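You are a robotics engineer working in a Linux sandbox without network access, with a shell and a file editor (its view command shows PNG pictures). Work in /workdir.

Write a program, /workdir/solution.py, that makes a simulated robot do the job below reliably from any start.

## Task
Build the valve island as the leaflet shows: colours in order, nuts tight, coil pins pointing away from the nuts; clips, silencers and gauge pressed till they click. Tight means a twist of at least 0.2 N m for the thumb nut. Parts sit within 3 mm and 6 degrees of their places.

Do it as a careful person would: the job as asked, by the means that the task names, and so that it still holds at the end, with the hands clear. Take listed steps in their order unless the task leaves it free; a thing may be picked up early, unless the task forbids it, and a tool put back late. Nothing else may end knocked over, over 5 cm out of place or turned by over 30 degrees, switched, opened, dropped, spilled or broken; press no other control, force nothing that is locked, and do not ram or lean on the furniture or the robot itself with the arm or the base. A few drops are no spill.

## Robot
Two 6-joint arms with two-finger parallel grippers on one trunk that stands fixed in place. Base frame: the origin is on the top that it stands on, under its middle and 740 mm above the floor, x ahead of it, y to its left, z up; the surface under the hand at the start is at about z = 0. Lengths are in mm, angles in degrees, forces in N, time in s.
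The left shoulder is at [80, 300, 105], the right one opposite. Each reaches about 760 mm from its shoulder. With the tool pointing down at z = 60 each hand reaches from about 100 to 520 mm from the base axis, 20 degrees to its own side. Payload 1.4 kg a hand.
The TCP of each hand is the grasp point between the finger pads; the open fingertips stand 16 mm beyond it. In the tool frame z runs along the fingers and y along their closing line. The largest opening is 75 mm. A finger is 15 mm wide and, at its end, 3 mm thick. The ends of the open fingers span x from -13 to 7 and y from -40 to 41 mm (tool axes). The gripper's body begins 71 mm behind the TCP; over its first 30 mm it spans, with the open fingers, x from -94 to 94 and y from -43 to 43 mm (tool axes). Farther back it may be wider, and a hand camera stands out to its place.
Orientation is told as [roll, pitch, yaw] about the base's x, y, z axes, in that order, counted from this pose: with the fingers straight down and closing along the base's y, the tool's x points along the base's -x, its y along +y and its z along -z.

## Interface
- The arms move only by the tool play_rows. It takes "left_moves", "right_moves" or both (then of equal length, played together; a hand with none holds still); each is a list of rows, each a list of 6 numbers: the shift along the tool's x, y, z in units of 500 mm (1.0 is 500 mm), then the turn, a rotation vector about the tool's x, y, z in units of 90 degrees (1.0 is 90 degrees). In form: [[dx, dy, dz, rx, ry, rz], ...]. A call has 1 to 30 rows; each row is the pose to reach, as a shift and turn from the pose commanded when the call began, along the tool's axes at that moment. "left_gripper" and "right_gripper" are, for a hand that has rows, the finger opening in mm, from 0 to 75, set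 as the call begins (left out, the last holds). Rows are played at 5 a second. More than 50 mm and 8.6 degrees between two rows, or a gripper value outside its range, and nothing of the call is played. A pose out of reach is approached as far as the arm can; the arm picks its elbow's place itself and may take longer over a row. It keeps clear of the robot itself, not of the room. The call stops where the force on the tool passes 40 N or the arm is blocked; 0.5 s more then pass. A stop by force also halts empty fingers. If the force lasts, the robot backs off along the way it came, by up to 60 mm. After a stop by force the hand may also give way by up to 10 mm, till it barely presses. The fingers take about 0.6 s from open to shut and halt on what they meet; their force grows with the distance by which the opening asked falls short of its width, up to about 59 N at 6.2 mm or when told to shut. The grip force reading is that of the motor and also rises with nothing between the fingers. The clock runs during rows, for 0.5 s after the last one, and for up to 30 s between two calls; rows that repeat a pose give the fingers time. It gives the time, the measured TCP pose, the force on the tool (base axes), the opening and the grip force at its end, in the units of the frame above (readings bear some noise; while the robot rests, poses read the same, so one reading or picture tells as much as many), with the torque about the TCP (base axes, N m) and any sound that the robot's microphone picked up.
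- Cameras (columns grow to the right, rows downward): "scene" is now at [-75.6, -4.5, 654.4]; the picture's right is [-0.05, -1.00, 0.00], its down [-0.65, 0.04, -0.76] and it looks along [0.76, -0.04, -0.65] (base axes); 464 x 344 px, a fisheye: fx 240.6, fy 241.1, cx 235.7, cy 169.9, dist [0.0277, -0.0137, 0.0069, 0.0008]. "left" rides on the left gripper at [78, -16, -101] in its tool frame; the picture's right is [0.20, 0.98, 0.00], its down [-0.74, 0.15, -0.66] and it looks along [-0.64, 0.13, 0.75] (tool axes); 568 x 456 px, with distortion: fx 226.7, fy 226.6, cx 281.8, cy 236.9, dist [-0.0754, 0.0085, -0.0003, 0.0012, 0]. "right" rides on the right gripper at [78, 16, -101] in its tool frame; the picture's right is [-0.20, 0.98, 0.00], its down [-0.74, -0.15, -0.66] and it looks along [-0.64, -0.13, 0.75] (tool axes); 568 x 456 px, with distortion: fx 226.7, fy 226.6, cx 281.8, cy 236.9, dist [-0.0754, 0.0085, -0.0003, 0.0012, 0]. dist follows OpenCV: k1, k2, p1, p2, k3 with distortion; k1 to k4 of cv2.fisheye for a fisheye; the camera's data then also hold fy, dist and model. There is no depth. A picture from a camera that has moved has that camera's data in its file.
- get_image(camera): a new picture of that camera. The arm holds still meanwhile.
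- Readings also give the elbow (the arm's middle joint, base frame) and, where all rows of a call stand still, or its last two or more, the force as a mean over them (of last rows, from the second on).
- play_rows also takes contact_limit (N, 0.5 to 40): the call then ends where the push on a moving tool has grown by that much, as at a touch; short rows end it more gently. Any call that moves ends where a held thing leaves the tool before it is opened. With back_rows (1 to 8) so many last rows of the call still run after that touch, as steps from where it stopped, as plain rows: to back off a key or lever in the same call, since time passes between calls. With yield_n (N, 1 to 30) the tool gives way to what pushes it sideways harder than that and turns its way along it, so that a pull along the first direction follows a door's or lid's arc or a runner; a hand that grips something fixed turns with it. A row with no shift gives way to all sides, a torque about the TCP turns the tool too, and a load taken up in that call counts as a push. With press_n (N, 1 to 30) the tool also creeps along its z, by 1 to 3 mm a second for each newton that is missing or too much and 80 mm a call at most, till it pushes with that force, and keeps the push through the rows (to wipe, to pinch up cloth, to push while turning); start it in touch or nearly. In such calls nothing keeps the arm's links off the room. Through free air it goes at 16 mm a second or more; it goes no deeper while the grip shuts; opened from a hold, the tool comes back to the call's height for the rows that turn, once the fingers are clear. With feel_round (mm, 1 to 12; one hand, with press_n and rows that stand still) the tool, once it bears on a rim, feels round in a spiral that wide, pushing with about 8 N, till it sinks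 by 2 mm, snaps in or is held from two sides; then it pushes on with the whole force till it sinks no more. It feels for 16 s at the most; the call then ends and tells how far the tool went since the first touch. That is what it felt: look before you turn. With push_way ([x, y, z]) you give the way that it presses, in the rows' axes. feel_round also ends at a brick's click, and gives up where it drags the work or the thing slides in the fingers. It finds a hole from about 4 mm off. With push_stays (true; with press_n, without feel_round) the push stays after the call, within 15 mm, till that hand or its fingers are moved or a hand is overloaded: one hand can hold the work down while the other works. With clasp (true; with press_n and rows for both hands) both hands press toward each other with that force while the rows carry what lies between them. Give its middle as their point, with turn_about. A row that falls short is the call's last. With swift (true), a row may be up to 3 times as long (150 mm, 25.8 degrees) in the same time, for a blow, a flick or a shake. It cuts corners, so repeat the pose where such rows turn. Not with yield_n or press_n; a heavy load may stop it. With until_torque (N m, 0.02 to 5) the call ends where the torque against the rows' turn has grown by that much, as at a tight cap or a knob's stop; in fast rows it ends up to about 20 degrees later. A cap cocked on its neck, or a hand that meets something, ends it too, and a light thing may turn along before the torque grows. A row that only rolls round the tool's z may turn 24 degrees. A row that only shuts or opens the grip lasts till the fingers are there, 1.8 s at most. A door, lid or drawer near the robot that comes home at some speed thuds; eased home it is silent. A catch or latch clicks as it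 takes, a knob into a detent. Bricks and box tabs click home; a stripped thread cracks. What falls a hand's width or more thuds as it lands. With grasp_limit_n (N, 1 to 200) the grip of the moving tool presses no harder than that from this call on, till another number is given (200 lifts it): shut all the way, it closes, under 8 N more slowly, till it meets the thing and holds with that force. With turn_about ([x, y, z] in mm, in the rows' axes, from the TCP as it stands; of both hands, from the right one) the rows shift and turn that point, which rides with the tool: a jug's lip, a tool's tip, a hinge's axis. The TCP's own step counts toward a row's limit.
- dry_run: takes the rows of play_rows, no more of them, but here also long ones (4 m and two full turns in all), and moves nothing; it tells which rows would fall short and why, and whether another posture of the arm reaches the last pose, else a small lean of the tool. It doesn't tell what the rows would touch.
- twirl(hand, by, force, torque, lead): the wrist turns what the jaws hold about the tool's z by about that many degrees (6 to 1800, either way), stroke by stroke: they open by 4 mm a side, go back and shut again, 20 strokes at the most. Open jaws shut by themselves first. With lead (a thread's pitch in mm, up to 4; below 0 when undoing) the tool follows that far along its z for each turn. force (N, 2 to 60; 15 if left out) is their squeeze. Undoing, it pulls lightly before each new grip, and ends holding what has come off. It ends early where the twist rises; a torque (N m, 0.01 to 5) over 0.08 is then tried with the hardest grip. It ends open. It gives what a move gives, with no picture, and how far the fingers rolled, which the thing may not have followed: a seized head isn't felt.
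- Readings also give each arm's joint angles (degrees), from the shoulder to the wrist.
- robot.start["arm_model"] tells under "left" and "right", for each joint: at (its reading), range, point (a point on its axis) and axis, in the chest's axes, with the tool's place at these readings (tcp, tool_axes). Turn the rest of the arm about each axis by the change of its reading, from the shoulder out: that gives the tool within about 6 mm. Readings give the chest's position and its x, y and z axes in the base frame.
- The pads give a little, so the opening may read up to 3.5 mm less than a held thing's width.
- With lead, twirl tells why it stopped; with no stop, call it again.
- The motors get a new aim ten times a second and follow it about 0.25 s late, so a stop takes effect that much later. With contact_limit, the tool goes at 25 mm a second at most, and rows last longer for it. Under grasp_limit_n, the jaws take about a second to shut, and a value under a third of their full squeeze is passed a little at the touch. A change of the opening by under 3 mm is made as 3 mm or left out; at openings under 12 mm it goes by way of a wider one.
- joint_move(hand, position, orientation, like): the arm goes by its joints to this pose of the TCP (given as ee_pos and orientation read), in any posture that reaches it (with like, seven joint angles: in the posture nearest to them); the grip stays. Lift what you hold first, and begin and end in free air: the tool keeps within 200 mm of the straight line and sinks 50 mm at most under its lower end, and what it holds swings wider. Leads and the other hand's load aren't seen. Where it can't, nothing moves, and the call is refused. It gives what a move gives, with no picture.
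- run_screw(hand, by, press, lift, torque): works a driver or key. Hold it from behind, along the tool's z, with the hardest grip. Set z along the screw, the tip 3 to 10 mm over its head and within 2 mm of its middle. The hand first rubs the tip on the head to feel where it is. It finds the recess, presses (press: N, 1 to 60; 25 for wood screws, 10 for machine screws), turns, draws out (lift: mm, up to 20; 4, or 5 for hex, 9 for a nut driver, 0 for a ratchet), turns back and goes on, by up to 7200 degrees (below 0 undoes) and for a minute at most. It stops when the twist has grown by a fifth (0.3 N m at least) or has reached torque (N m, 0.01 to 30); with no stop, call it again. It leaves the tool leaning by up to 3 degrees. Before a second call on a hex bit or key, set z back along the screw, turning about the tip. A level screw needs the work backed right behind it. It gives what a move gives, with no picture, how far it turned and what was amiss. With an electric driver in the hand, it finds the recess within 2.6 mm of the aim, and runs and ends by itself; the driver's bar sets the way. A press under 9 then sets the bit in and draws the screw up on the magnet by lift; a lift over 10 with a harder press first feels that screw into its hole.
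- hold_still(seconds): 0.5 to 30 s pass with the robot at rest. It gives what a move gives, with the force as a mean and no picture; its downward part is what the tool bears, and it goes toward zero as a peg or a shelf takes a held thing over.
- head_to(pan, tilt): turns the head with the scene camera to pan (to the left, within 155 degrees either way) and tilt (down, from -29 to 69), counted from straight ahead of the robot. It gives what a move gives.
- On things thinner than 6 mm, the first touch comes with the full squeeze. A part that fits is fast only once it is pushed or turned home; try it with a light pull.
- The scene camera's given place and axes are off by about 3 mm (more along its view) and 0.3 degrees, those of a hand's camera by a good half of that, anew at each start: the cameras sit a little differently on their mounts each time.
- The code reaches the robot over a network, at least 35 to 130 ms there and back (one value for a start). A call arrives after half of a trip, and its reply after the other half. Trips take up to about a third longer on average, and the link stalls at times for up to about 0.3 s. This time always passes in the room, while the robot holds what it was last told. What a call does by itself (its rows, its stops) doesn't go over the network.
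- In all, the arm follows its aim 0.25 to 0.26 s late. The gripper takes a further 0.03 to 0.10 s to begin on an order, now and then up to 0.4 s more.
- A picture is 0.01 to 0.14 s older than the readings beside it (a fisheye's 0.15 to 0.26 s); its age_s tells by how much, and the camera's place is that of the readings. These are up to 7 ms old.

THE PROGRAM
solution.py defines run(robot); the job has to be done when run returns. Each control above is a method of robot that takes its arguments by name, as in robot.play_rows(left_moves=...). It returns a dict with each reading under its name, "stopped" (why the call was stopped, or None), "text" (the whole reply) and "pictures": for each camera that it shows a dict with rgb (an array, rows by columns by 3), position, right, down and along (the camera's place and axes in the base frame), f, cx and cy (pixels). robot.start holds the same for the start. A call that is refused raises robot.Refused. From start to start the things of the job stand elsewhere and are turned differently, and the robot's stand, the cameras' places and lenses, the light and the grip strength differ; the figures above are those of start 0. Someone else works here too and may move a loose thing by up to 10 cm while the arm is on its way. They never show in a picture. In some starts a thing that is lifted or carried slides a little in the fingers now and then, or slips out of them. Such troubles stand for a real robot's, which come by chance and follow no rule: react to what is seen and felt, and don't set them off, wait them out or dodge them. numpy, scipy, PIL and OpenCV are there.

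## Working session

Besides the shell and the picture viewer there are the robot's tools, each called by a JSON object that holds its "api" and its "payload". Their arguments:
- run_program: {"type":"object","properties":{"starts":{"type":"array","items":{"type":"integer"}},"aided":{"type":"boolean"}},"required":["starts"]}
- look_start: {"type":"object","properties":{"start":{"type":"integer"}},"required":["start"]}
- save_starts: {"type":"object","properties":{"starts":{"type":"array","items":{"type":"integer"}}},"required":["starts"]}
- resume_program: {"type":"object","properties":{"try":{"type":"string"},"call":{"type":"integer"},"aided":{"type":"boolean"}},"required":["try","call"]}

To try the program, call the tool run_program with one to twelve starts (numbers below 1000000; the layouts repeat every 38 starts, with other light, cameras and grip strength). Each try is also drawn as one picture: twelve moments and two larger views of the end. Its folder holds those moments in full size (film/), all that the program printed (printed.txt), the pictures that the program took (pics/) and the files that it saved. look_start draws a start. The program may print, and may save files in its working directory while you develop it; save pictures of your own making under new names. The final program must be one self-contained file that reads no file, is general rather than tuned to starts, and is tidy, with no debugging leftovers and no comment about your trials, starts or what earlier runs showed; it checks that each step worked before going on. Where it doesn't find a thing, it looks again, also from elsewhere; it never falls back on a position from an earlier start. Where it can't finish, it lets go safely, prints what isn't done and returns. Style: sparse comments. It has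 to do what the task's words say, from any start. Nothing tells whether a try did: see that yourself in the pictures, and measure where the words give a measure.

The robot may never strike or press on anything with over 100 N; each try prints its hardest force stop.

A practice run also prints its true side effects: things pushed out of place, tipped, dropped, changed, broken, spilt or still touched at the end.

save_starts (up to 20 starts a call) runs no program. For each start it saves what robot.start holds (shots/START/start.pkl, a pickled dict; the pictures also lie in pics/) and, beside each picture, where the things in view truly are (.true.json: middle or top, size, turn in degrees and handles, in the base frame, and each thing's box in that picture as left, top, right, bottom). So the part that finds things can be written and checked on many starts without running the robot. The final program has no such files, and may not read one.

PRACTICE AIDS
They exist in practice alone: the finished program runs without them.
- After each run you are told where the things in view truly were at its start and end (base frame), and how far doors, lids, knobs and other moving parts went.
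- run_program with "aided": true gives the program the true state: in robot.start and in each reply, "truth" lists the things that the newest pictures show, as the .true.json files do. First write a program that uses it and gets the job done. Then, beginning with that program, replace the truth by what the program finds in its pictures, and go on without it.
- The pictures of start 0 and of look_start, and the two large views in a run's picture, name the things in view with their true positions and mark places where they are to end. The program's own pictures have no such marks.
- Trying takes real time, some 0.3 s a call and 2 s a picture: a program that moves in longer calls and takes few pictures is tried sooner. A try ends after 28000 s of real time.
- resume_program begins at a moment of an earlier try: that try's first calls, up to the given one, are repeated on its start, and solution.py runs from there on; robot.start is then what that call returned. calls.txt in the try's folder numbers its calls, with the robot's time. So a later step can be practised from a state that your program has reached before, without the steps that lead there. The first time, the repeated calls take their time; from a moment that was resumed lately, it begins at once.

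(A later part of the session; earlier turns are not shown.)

View /workdir/runs/023_start306/film.png

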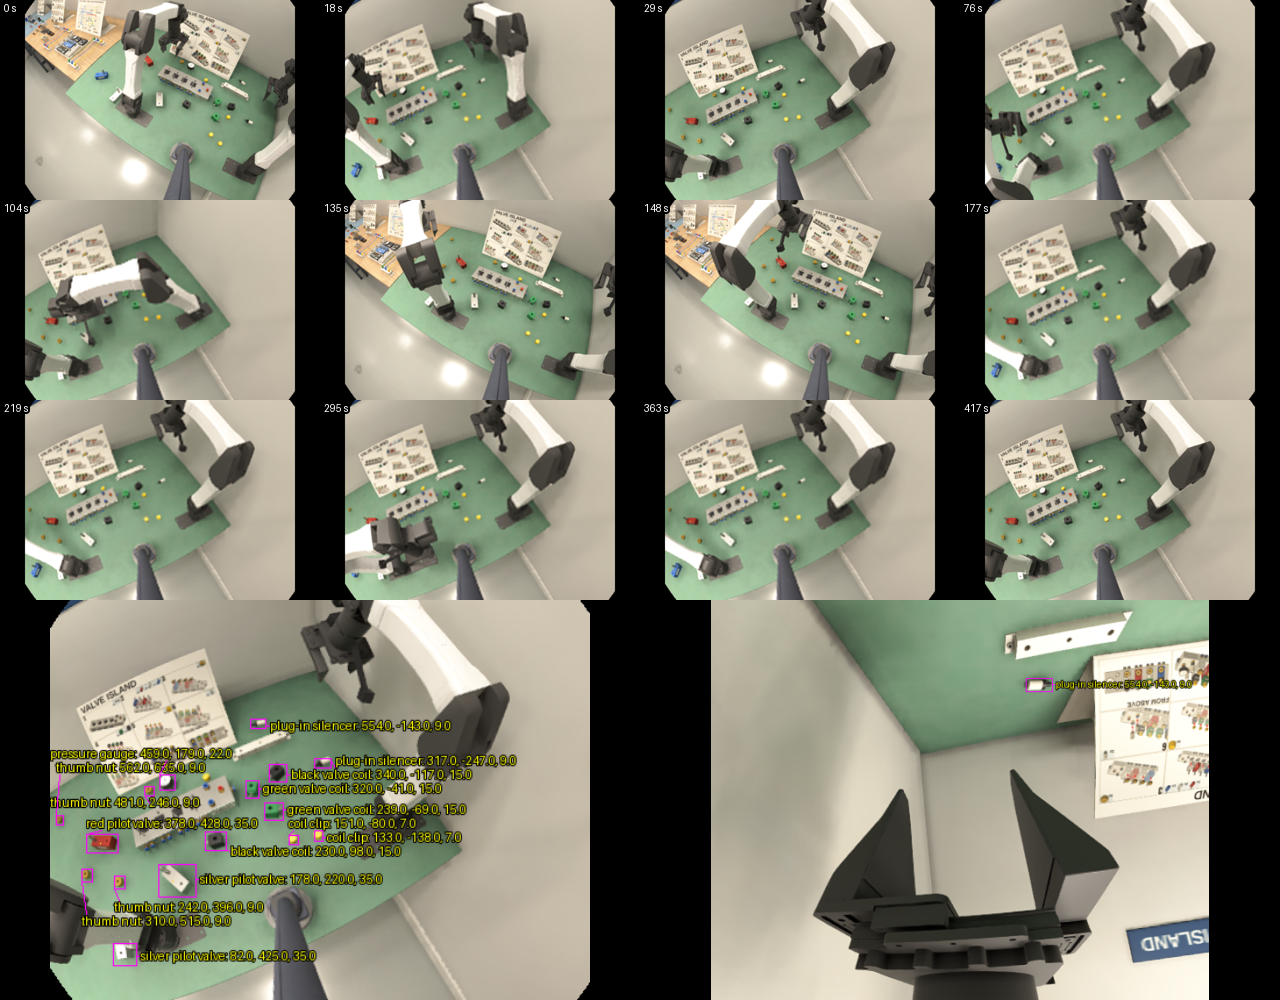

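View /workdir/runs/023_start303/film.png

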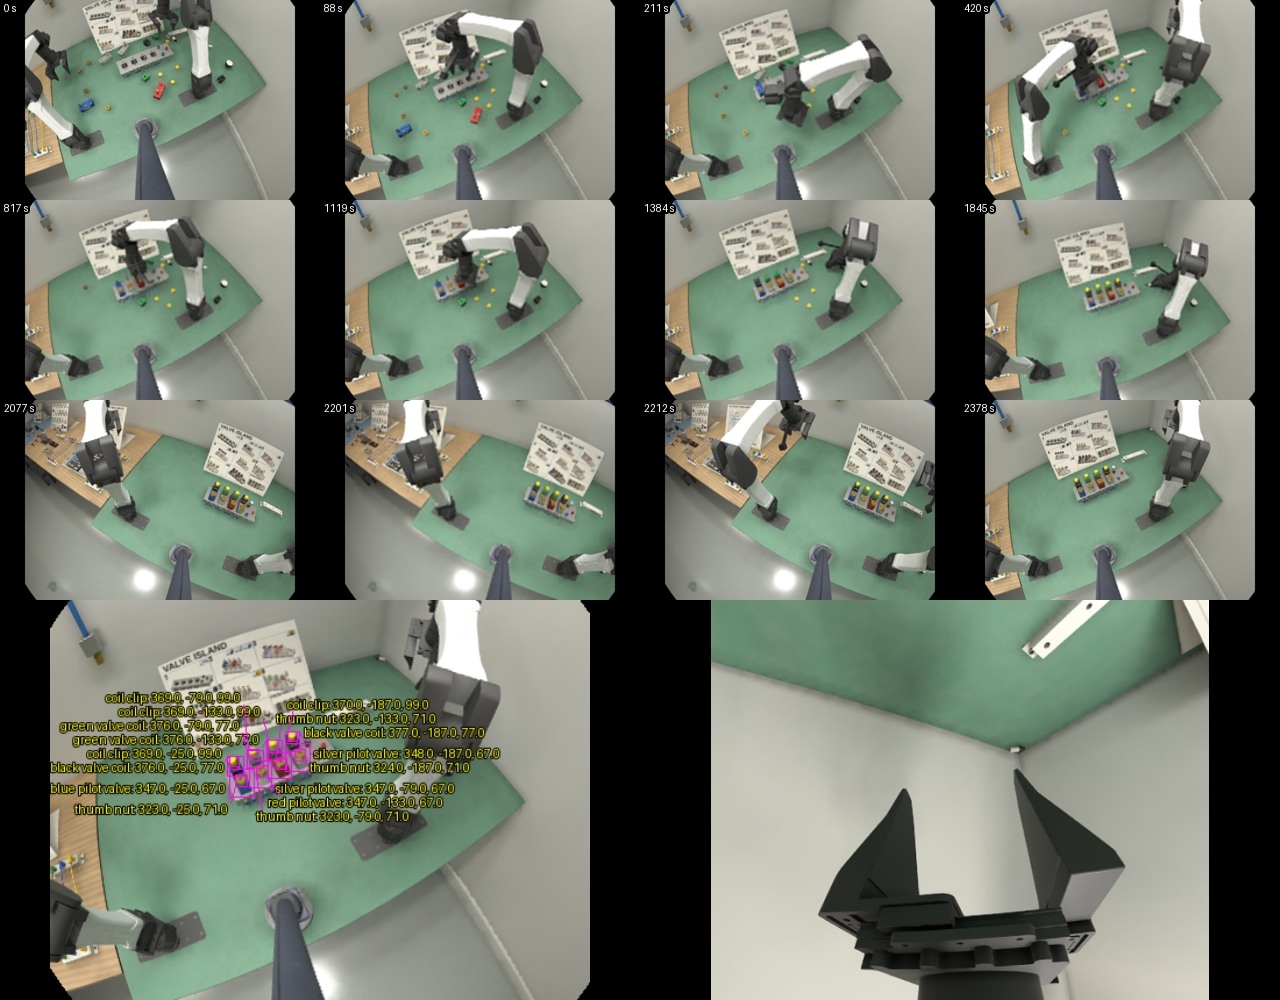

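```bash
cd /workdir && cat src/j_world.py; sed -n 50,75p src/f_bench.py
```

```text
# ---------------------------------------------------------------- the workplace

FIT_NOISE = (0.15, 0.15, 0.15, 0.05, 0.05, 0.05)


class World:
    """What is known of the workplace, and the looking that keeps it so."""

    def __init__(self, robot):
        self.robot, self.errors, self.setbacks = robot, Errors(), (Trouble, robot.Refused, ValueError, cv2.error)
        self.arms = [Arm(robot, name, self.errors) for name in ('left', 'right')]
        self.arms[0].other, self.arms[1].other = self.arms[::-1]
        self.loose, self.island, self.furniture, self.origin, self.mat = [], MANIFOLD, [], None, None
        self.unseen, self.dropped, self.last_seen = np.ones(len(SPOTS)), None, None
        self.inspected, self.refuted = [], []

    def place(self, x):
        return self.origin @ shift(*x[PLACE[:2]]) @ rz(x[PLACE[2]])

    @property
    def manifold(self):
        return self.place(self.errors.x)

    @property
    def to_fill(self):
        return [seat for seat in SEATS if len(seat.island.solids) >= len(self.island.solids)]

    @property
    def doubtful(self):
        return [part for part in self.loose if part.quality < 0.5]

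    def candidates(self, kind, least):
        """The parts of a kind worth trying. Finds count less where a close look has shown nothing, or grips fail."""
        return [part for part in self.loose if part.kind is kind and part.quality - 0.06 * min(part.failures, 6)
                - 0.1 * sum(norm(part.centre - spot) < 24 for spot in self.refuted) > least]

    def bodies(self):
        feet = [(LEAFLET_FOOT, pose @ inv(LEAFLET_LEAN)) for shape, pose in self.furniture if shape is LEAFLET]
        return [(self.island, self.manifold), (STAND, np.eye(4)), *self.furniture, *feet]

    def solids(self, without=(), island=None):
        (_, far), (right, left) = self.mat
        bounds = [slab((far, far + 200), (-1500, 1500), (0, 900)), slab((-500, far), (right - 200, right), (0, 900)),
                  slab((150, far), (left, left + 700), (0, 110)), post((-8, 0, 0), (-33, 0, 330), 54)]
        bodies = [(island or self.island, self.manifold), *self.bodies()[1:]]
        bodies += [part.body for part in self.loose if part not in without]
        return bounds + [solid for body in bodies for solid in hull(*body)]

    def room_for(self, arm, island=None):
        return Room(self.solids(island=island) + arm_solids(arm.other.frames(arm.other.q)))

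    def screens(self, view):
        """The known bodies that may hide things in a view."""
        bodies = self.bodies()
        for arm in self.arms:
            if arm is view.arm:
                bodies += [(finger_screen(round(arm.width)), arm.tcp)] + arm.load()
            else:
                bodies += arm_screens(arm.side, arm.frames(arm.q), arm.width)
        return bodies

    def scene(self, pan=None, tilt=None):
        reply = self.robot.start
        if pan is not None:
            self.robot.head_to(pan=pan, tilt=tilt)
            self.robot.hold_still(seconds=0.5)
            reply = self.robot.get_image(camera='scene')
        view = View(reply['pictures']['scene'])
        given = view.pose
        view.camera, view.states, view.arm = lambda x: nudge(given, x[SCENE]), SCENE, None
        view.pose = view.camera(self.errors.x)
        return view

    def sight(self, view, shape, pose_of, states, others=(), least=0.55, wide=True, silhouette=False):
        """Learns from where a view shows a body whose pose follows from the state. Tells if it was seen."""
        errors = self.errors
        guess = pose_of(errors.x)
        H, before = errors.expect(lambda x: inv(view.camera(x)) @ pose_of(x), states, FIT_NOISE)
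        A = np.array([view.pixels(apply(nudge(guess, 0.01 * e), shape.middle)) for e in np.r_[np.eye(6), [[0] * 6]]])
        A = (A[:6] - A[6]).T * 100
        weights = np.linalg.inv(A @ before @ A.T + np.eye(2))
        offsets = [d for d in 8.0 * (np.argwhere(np.ones((15, 15))) - 7) if d @ weights @ d <= 3 * 3 * wide]
        starts = [nudge(guess, before @ A.T @ weights @ d) for d in offsets]
        if len(starts) > 3:
            rough = sorted((Fit(view, shape, guess, before, others, (6, 4), s) for s in starts), key=lambda f: -f.score)
            starts = [fit.pose for fit in rough[:3]]
        fit = max((Fit(view, shape, guess, before, others, start=s, silhouette=silhouette) for s in starts),
                  key=lambda f: f.score)
        if fit.score < least or fit.count < 40:
            return False
        errors.learn(H, before, gap(guess, fit.pose), np.linalg.inv(fit.info) if len(offsets) == 1 else before)
        view.pose = view.camera(errors.x)
        return len(offsets) == 1 or self.sight(view, shape, pose_of, states, others, least, False, silhouette)

    def sight_island(self, view):
        others = self.screens(view)[1:] + [part.body for part in self.loose]
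        return self.sight(view, self.island, self.place, np.r_[view.states, PLACE], others)

    def unsettle(self, shifted, turned):
        """The manifold stands loose and may have been pushed."""
        self.errors.P[PLACE, PLACE] += np.square([shifted, shifted, turned])

    def follow_island(self, view):
        if not self.sight_island(view):
            self.unsettle(8, 3)
            if not self.sight_island(view):
                raise Trouble('the manifold is not where it was')

    def sight_fingers(self, view):
        arm = view.arm
        return self.sight(view, fingers(round(arm.width, 1)), arm.tool, arm.first + MOUNT, least=0.45, wide=False,
                          silhouette=True)

    def sight_held(self, view):
        """Measures how the part lies in the fingers."""
        arm = view.arm
        others = [(finger_screen(round(arm.width)), arm.tcp), (self.island, self.manifold)]
        spread = spread_about(inv(arm.in_hand) @ shift(0, 0, 8), (3, 0.2, 3, 0.5, 4, 0.7))
        guess = arm.tcp @ arm.in_hand
        fit = Fit(view, arm.part.kind.shape, guess, spread, others)
        for enough, leans in ((0.62, (-16, 0, 16)), (0.5, (-48, -32, 32, 48))):
            if fit.score < enough:
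                starts = [arm.tcp @ shift(x, 0, 8 + z) @ ry(a) @ shift(0, 0, -8) @ arm.in_hand
                          for x, z, a in itertools.product((-6, 0, 6), (0, 6), leans)]
                fit = max([fit] + [Fit(view, arm.part.kind.shape, s, spread, others) for s in starts],
                          key=lambda f: f.score)
        if fit.score > 0.4:
            arm.in_hand = inv(arm.tcp) @ fit.pose
        return fit.score > 0.4

    def refit(self, view, part, along=4.0):
        """Measures anew a part that lies about where it was seen."""
        others = self.screens(view) + [p.body for p in self.loose if p is not part]
        return Fit(view, part.kind.shape, part.pose, lying_spread(part.kind, part.pose, along, 1.5, 0.3, 6), others)

    def refurnish(self, view):
        """Measures the leaflet and the rail anew where a hand's picture shows enough of them."""
        for k, (shape, pose) in enumerate(self.furniture * (not view.fisheye)):
            others = [body for body in self.screens(view) if body[0] not in (shape, LEAFLET_FOOT)]
            spread = spread_about(inv(pose) @ shift(pose[:3, 3]), (8, 8, 0.5, 0.1, 0.2, 1))
            fit = Fit(view, shape, pose, spread, others)
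            if fit.count > 40 and fit.score < 0.8:
                starts = [shift(x, y) @ pose for x, y in itertools.product((-14, 0, 14), repeat=2) if x or y]
                fit = max([fit] + [Fit(view, shape, start, spread, others, (5, 3, 2)) for start in starts],
                          key=lambda f: f.score * min(f.count, fit.count))
            if fit.score > 0.65 and fit.count > 40:
                self.furniture[k] = shape, fit.pose

    def by_island(self, point):
        return (np.abs(apply(inv(self.manifold), point)[:2]) < (150, 250)).all()

    def take_stock(self, view, near=None, within=np.inf, any_way=False):
        """Brings the list of loose parts up to date with a view."""
        self.refurnish(view)
        on_top = self.dropped is not None and near is not None and self.by_island(near) and self.sight_island(view)
        finder = Finder(view, self.screens(view), self.mat, 2000 if view.fisheye else 460)
        taken = Room([solid for body in self.bodies()[1:] for solid in hull(*body)])
        kinds = [kind for kind in KINDS if any(seat.kind is kind for seat in self.to_fill)]
        self.loose = [part for part in self.loose if part.kind in kinds]
        found = [part for part in finder.parts(kinds, near, within, any_way)
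                 if part.quality > 0.7 or taken.distances(part.centre[None] * (1, 1, 0)).min() > 4]
        for part in found:
            part.trust = part.quality * (1.0 if part.distance < 340 else 0.6) * min(finder.sees(part) + 0.4, 1)
        fallen = on_top and finder.fallen(self.dropped, near, [part.body for part in found if part.quality > 0.7])
        if fallen:
            found = [part for part in found if not nearest(finder.cover(fallen), view.pixels(part.centre))] + [fallen]
        for old in list(self.loose):
            rivals = [part for part in found if norm(part.centre - old.centre) < 24]
            asked = near is None or norm(old.centre[:2] - near[:2]) < within
            if any(old.trust > 1.3 * part.trust for part in rivals):
                found = [part for part in found if part not in rivals]
            elif rivals or (asked and finder.sees(old) > (0.9 if view.fisheye else 0.6)):
                self.loose.remove(old)
        self.loose += found
        pixels = view.pixels(SPOTS)
        shown = view.inside(pixels) & (nearest(finder.clear, pixels) > 0)
        if near is not None:
            shown &= norm(SPOTS[:, :2] - near[:2], axis=1) < within
        self.unseen[shown] *= 0.4 if view.fisheye else 0.05
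        return found
    return np.median(view.rgb[view.blind == 0][green], 0) if green.sum() > 500 else PAINT[MAT]


def find_mat(views):
    """The mat's bounds along x and y."""
    mat = 0
    for view in views:
        plan, known = plan_view(view, 0.0)
        mat = mat + known * (norm((tone(plan) - tone(mat_colour(view)))[..., 1:], axis=2) < 0.13)
    mat = cv2.morphologyEx((mat > 0).astype(np.uint8), cv2.MORPH_OPEN, np.ones((5, 5)))
    rows, columns = (np.flatnonzero(mat.sum(k) > 40) for k in (1, 0))
    return np.array([PLAN_X[rows[[0, -1]]], PLAN_Y[columns[[0, -1]]]])


def find_leaflet(view, manifold):
    spread = spread_about(inv(LEAFLET_LEAN), (25, 25, 1, 0.3, 0.7, 3))
    fits = [Fit(view, LEAFLET, manifold @ shift(x, y, 4) @ LEAFLET_LEAN, spread, reaches=(6, 4, 3, 2))
            for x in (150, 180) for y in range(-120, 121, 30)]
    return max(fits, key=lambda fit: fit.score)


def find_rail(view):
    fits = [Fit(view, RAIL, pose @ shift(0, y), [12, 12, 1, 0.1, 0.1, 5], reaches=(3, 2, 1.5))
            for pose in guess_poses(view, RAIL, 19.0, range(-10, 11, 5)) for y in (-16, 0, 16)]
    return max(fits, key=lambda fit: fit.score)
```

```bash
cd /workdir; cat runs/023_start306/printed.txt | tail -20; ls runs/023_start306/pics | head -80; cat src/j_world.py
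```

```text
Stopped: no blue valve was found. Not done: blue valve on station 1, silver valve on station 2, red valve on station 3, silver valve on station 4, thumb nut on station 1, thumb nut on station 2, thumb nut on station 3, thumb nut on station 4, black coil on station 1, green coil on station 2, green coil on station 3, black coil on station 4, clip on station 1, clip on station 2, clip on station 3, clip on station 4, silencer in port 1, silencer in port 2, gauge in port 3.
000_left.json
000_left.png
000_right.json
000_right.png
000_scene.json
000_scene.png
003_scene.json
003_scene.png
006_scene.json
006_scene.png
015_scene.json
015_scene.png
018_scene.json
018_scene.png
022_left.json
022_left.png
025_left.json
025_left.png
028_left.json
028_left.png
031_left.json
031_left.png
035_right.json
035_right.png
038_right.json
038_right.png
041_right.json
041_right.png
043_right.json
043_right.png
047_left.json
047_left.png
053_scene.json
053_scene.png
056_scene.json
056_scene.png
062_scene.json
062_scene.png
065_scene.json
065_scene.png
067_left.json
067_left.png
070_left.json
070_left.png
072_left.json
072_left.png
075_left.json
075_left.png
077_left.json
077_left.png
081_right.json
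081_right.png
083_right.json
083_right.png
087_left.json
087_left.png
089_left.json
089_left.png
092_left.json
092_left.png
094_left.json
094_left.png
097_left.json
097_left.png
099_left.json
099_left.png
101_left.json
101_left.png
104_left.json
104_left.png
106_left.json
106_left.png
110_right.json
110_right.png
113_left.json
113_left.png
116_left.json
116_left.png
118_left.json
118_left.png


# ---------------------------------------------------------------- the workplace

FIT_NOISE = (0.15, 0.15, 0.15, 0.05, 0.05, 0.05)


class World:
    """What is known of the workplace, and the looking that keeps it so."""

    def __init__(self, robot):
        self.robot, self.errors, self.setbacks = robot, Errors(), (Trouble, robot.Refused, ValueError, cv2.error)
        self.arms = [Arm(robot, name, self.errors) for name in ('left', 'right')]
        self.arms[0].other, self.arms[1].other = self.arms[::-1]
        self.loose, self.island, self.furniture, self.origin, self.mat = [], MANIFOLD, [], None, None
        self.unseen, self.dropped, self.last_seen = np.ones(len(SPOTS)), None, None
        self.inspected, self.refuted = [], []

    def place(self, x):
        return self.origin @ shift(*x[PLACE[:2]]) @ rz(x[PLACE[2]])

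    @property
    def manifold(self):
        return self.place(self.errors.x)

    @property
    def to_fill(self):
        return [seat for seat in SEATS if len(seat.island.solids) >= len(self.island.solids)]

    @property
    def doubtful(self):
        return [part for part in self.loose if part.quality < 0.5]

    def candidates(self, kind, least):
        """The parts of a kind worth trying. Finds count less where a close look has shown nothing, or grips fail."""
        return [part for part in self.loose if part.kind is kind and part.quality - 0.06 * min(part.failures, 6)
                - 0.1 * sum(norm(part.centre - spot) < 24 for spot in self.refuted) > least]

    def bodies(self):
        feet = [(LEAFLET_FOOT, pose @ inv(LEAFLET_LEAN)) for shape, pose in self.furniture if shape is LEAFLET]
        return [(self.island, self.manifold), (STAND, np.eye(4)), *self.furniture, *feet]

    def solids(self, without=(), island=None):
        (_, far), (right, left) = self.mat
        bounds = [slab((far, far + 200), (-1500, 1500), (0, 900)), slab((-500, far), (right - 200, right), (0, 900)),
                  slab((150, far), (left, left + 700), (0, 110)), post((-8, 0, 0), (-33, 0, 330), 54)]
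        bodies = [(island or self.island, self.manifold), *self.bodies()[1:]]
        bodies += [part.body for part in self.loose if part not in without]
        return bounds + [solid for body in bodies for solid in hull(*body)]

    def room_for(self, arm, island=None):
        return Room(self.solids(island=island) + arm_solids(arm.other.frames(arm.other.q)))

    def screens(self, view):
        """The known bodies that may hide things in a view."""
        bodies = self.bodies()
        for arm in self.arms:
            if arm is view.arm:
                bodies += [(finger_screen(round(arm.width)), arm.tcp)] + arm.load()
            else:
                bodies += arm_screens(arm.side, arm.frames(arm.q), arm.width)
        return bodies

    def scene(self, pan=None, tilt=None):
        reply = self.robot.start
        if pan is not None:
            self.robot.head_to(pan=pan, tilt=tilt)
            self.robot.hold_still(seconds=0.5)
            reply = self.robot.get_image(camera='scene')
        view = View(reply['pictures']['scene'])
        given = view.pose
        view.camera, view.states, view.arm = lambda x: nudge(given, x[SCENE]), SCENE, None
        view.pose = view.camera(self.errors.x)
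        return view

    def sight(self, view, shape, pose_of, states, others=(), least=0.55, wide=True, silhouette=False):
        """Learns from where a view shows a body whose pose follows from the state. Tells if it was seen."""
        errors = self.errors
        guess = pose_of(errors.x)
        H, before = errors.expect(lambda x: inv(view.camera(x)) @ pose_of(x), states, FIT_NOISE)
        A = np.array([view.pixels(apply(nudge(guess, 0.01 * e), shape.middle)) for e in np.r_[np.eye(6), [[0] * 6]]])
        A = (A[:6] - A[6]).T * 100
        weights = np.linalg.inv(A @ before @ A.T + np.eye(2))
        offsets = [d for d in 8.0 * (np.argwhere(np.ones((15, 15))) - 7) if d @ weights @ d <= 3 * 3 * wide]
        starts = [nudge(guess, before @ A.T @ weights @ d) for d in offsets]
        if len(starts) > 3:
            rough = sorted((Fit(view, shape, guess, before, others, (6, 4), s) for s in starts), key=lambda f: -f.score)
            starts = [fit.pose for fit in rough[:3]]
        fit = max((Fit(view, shape, guess, before, others, start=s, silhouette=silhouette) for s in starts),
                  key=lambda f: f.score)
        if fit.score < least or fit.count < 40:
            return False
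        errors.learn(H, before, gap(guess, fit.pose), np.linalg.inv(fit.info) if len(offsets) == 1 else before)
        view.pose = view.camera(errors.x)
        return len(offsets) == 1 or self.sight(view, shape, pose_of, states, others, least, False, silhouette)

    def sight_island(self, view):
        others = self.screens(view)[1:] + [part.body for part in self.loose]
        return self.sight(view, self.island, self.place, np.r_[view.states, PLACE], others)

    def unsettle(self, shifted, turned):
        """The manifold stands loose and may have been pushed."""
        self.errors.P[PLACE, PLACE] += np.square([shifted, shifted, turned])

    def follow_island(self, view):
        if not self.sight_island(view):
            self.unsettle(8, 3)
            if not self.sight_island(view):
                raise Trouble('the manifold is not where it was')

    def sight_fingers(self, view):
        arm = view.arm
        return self.sight(view, fingers(round(arm.width, 1)), arm.tool, arm.first + MOUNT, least=0.45, wide=False,
                          silhouette=True)

    def sight_held(self, view):
        """Measures how the part lies in the fingers."""
        arm = view.arm
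        others = [(finger_screen(round(arm.width)), arm.tcp), (self.island, self.manifold)]
        spread = spread_about(inv(arm.in_hand) @ shift(0, 0, 8), (3, 0.2, 3, 0.5, 4, 0.7))
        guess = arm.tcp @ arm.in_hand
        fit = Fit(view, arm.part.kind.shape, guess, spread, others)
        for enough, leans in ((0.62, (-16, 0, 16)), (0.5, (-48, -32, 32, 48))):
            if fit.score < enough:
                starts = [arm.tcp @ shift(x, 0, 8 + z) @ ry(a) @ shift(0, 0, -8) @ arm.in_hand
                          for x, z, a in itertools.product((-6, 0, 6), (0, 6), leans)]
                fit = max([fit] + [Fit(view, arm.part.kind.shape, s, spread, others) for s in starts],
                          key=lambda f: f.score)
        if fit.score > 0.4:
            arm.in_hand = inv(arm.tcp) @ fit.pose
        return fit.score > 0.4

    def refit(self, view, part, along=4.0):
        """Measures anew a part that lies about where it was seen."""
        others = self.screens(view) + [p.body for p in self.loose if p is not part]
        return Fit(view, part.kind.shape, part.pose, lying_spread(part.kind, part.pose, along, 1.5, 0.3, 6), others)

    def refurnish(self, view):
        """Measures the leaflet and the rail anew where a hand's picture shows enough of them."""
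        for k, (shape, pose) in enumerate(self.furniture * (not view.fisheye)):
            others = [body for body in self.screens(view) if body[0] not in (shape, LEAFLET_FOOT)]
            spread = spread_about(inv(pose) @ shift(pose[:3, 3]), (8, 8, 0.5, 0.1, 0.2, 1))
            fit = Fit(view, shape, pose, spread, others)
            if fit.count > 40 and fit.score < 0.8:
                starts = [shift(x, y) @ pose for x, y in itertools.product((-14, 0, 14), repeat=2) if x or y]
                fit = max([fit] + [Fit(view, shape, start, spread, others, (5, 3, 2)) for start in starts],
                          key=lambda f: f.score * min(f.count, fit.count))
            if fit.score > 0.65 and fit.count > 40:
                self.furniture[k] = shape, fit.pose

    def by_island(self, point):
        return (np.abs(apply(inv(self.manifold), point)[:2]) < (150, 250)).all()

    def take_stock(self, view, near=None, within=np.inf, any_way=False):
        """Brings the list of loose parts up to date with a view."""
        self.refurnish(view)
        on_top = self.dropped is not None and near is not None and self.by_island(near) and self.sight_island(view)
        finder = Finder(view, self.screens(view), self.mat, 2000 if view.fisheye else 460)
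        taken = Room([solid for body in self.bodies()[1:] for solid in hull(*body)])
        kinds = [kind for kind in KINDS if any(seat.kind is kind for seat in self.to_fill)]
        self.loose = [part for part in self.loose if part.kind in kinds]
        found = [part for part in finder.parts(kinds, near, within, any_way)
                 if part.quality > 0.7 or taken.distances(part.centre[None] * (1, 1, 0)).min() > 4]
        for part in found:
            part.trust = part.quality * (1.0 if part.distance < 340 else 0.6) * min(finder.sees(part) + 0.4, 1)
        fallen = on_top and finder.fallen(self.dropped, near, [part.body for part in found if part.quality > 0.7])
        if fallen:
            found = [part for part in found if not nearest(finder.cover(fallen), view.pixels(part.centre))] + [fallen]
        for old in list(self.loose):
            rivals = [part for part in found if norm(part.centre - old.centre) < 24]
            asked = near is None or norm(old.centre[:2] - near[:2]) < within
            if any(old.trust > 1.3 * part.trust for part in rivals):
                found = [part for part in found if part not in rivals]
            elif rivals or (asked and finder.sees(old) > (0.9 if view.fisheye else 0.6)):
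                self.loose.remove(old)
        self.loose += found
        pixels = view.pixels(SPOTS)
        shown = view.inside(pixels) & (nearest(finder.clear, pixels) > 0)
        if near is not None:
            shown &= norm(SPOTS[:, :2] - near[:2], axis=1) < within
        self.unseen[shown] *= 0.4 if view.fisheye else 0.05
        return found
```

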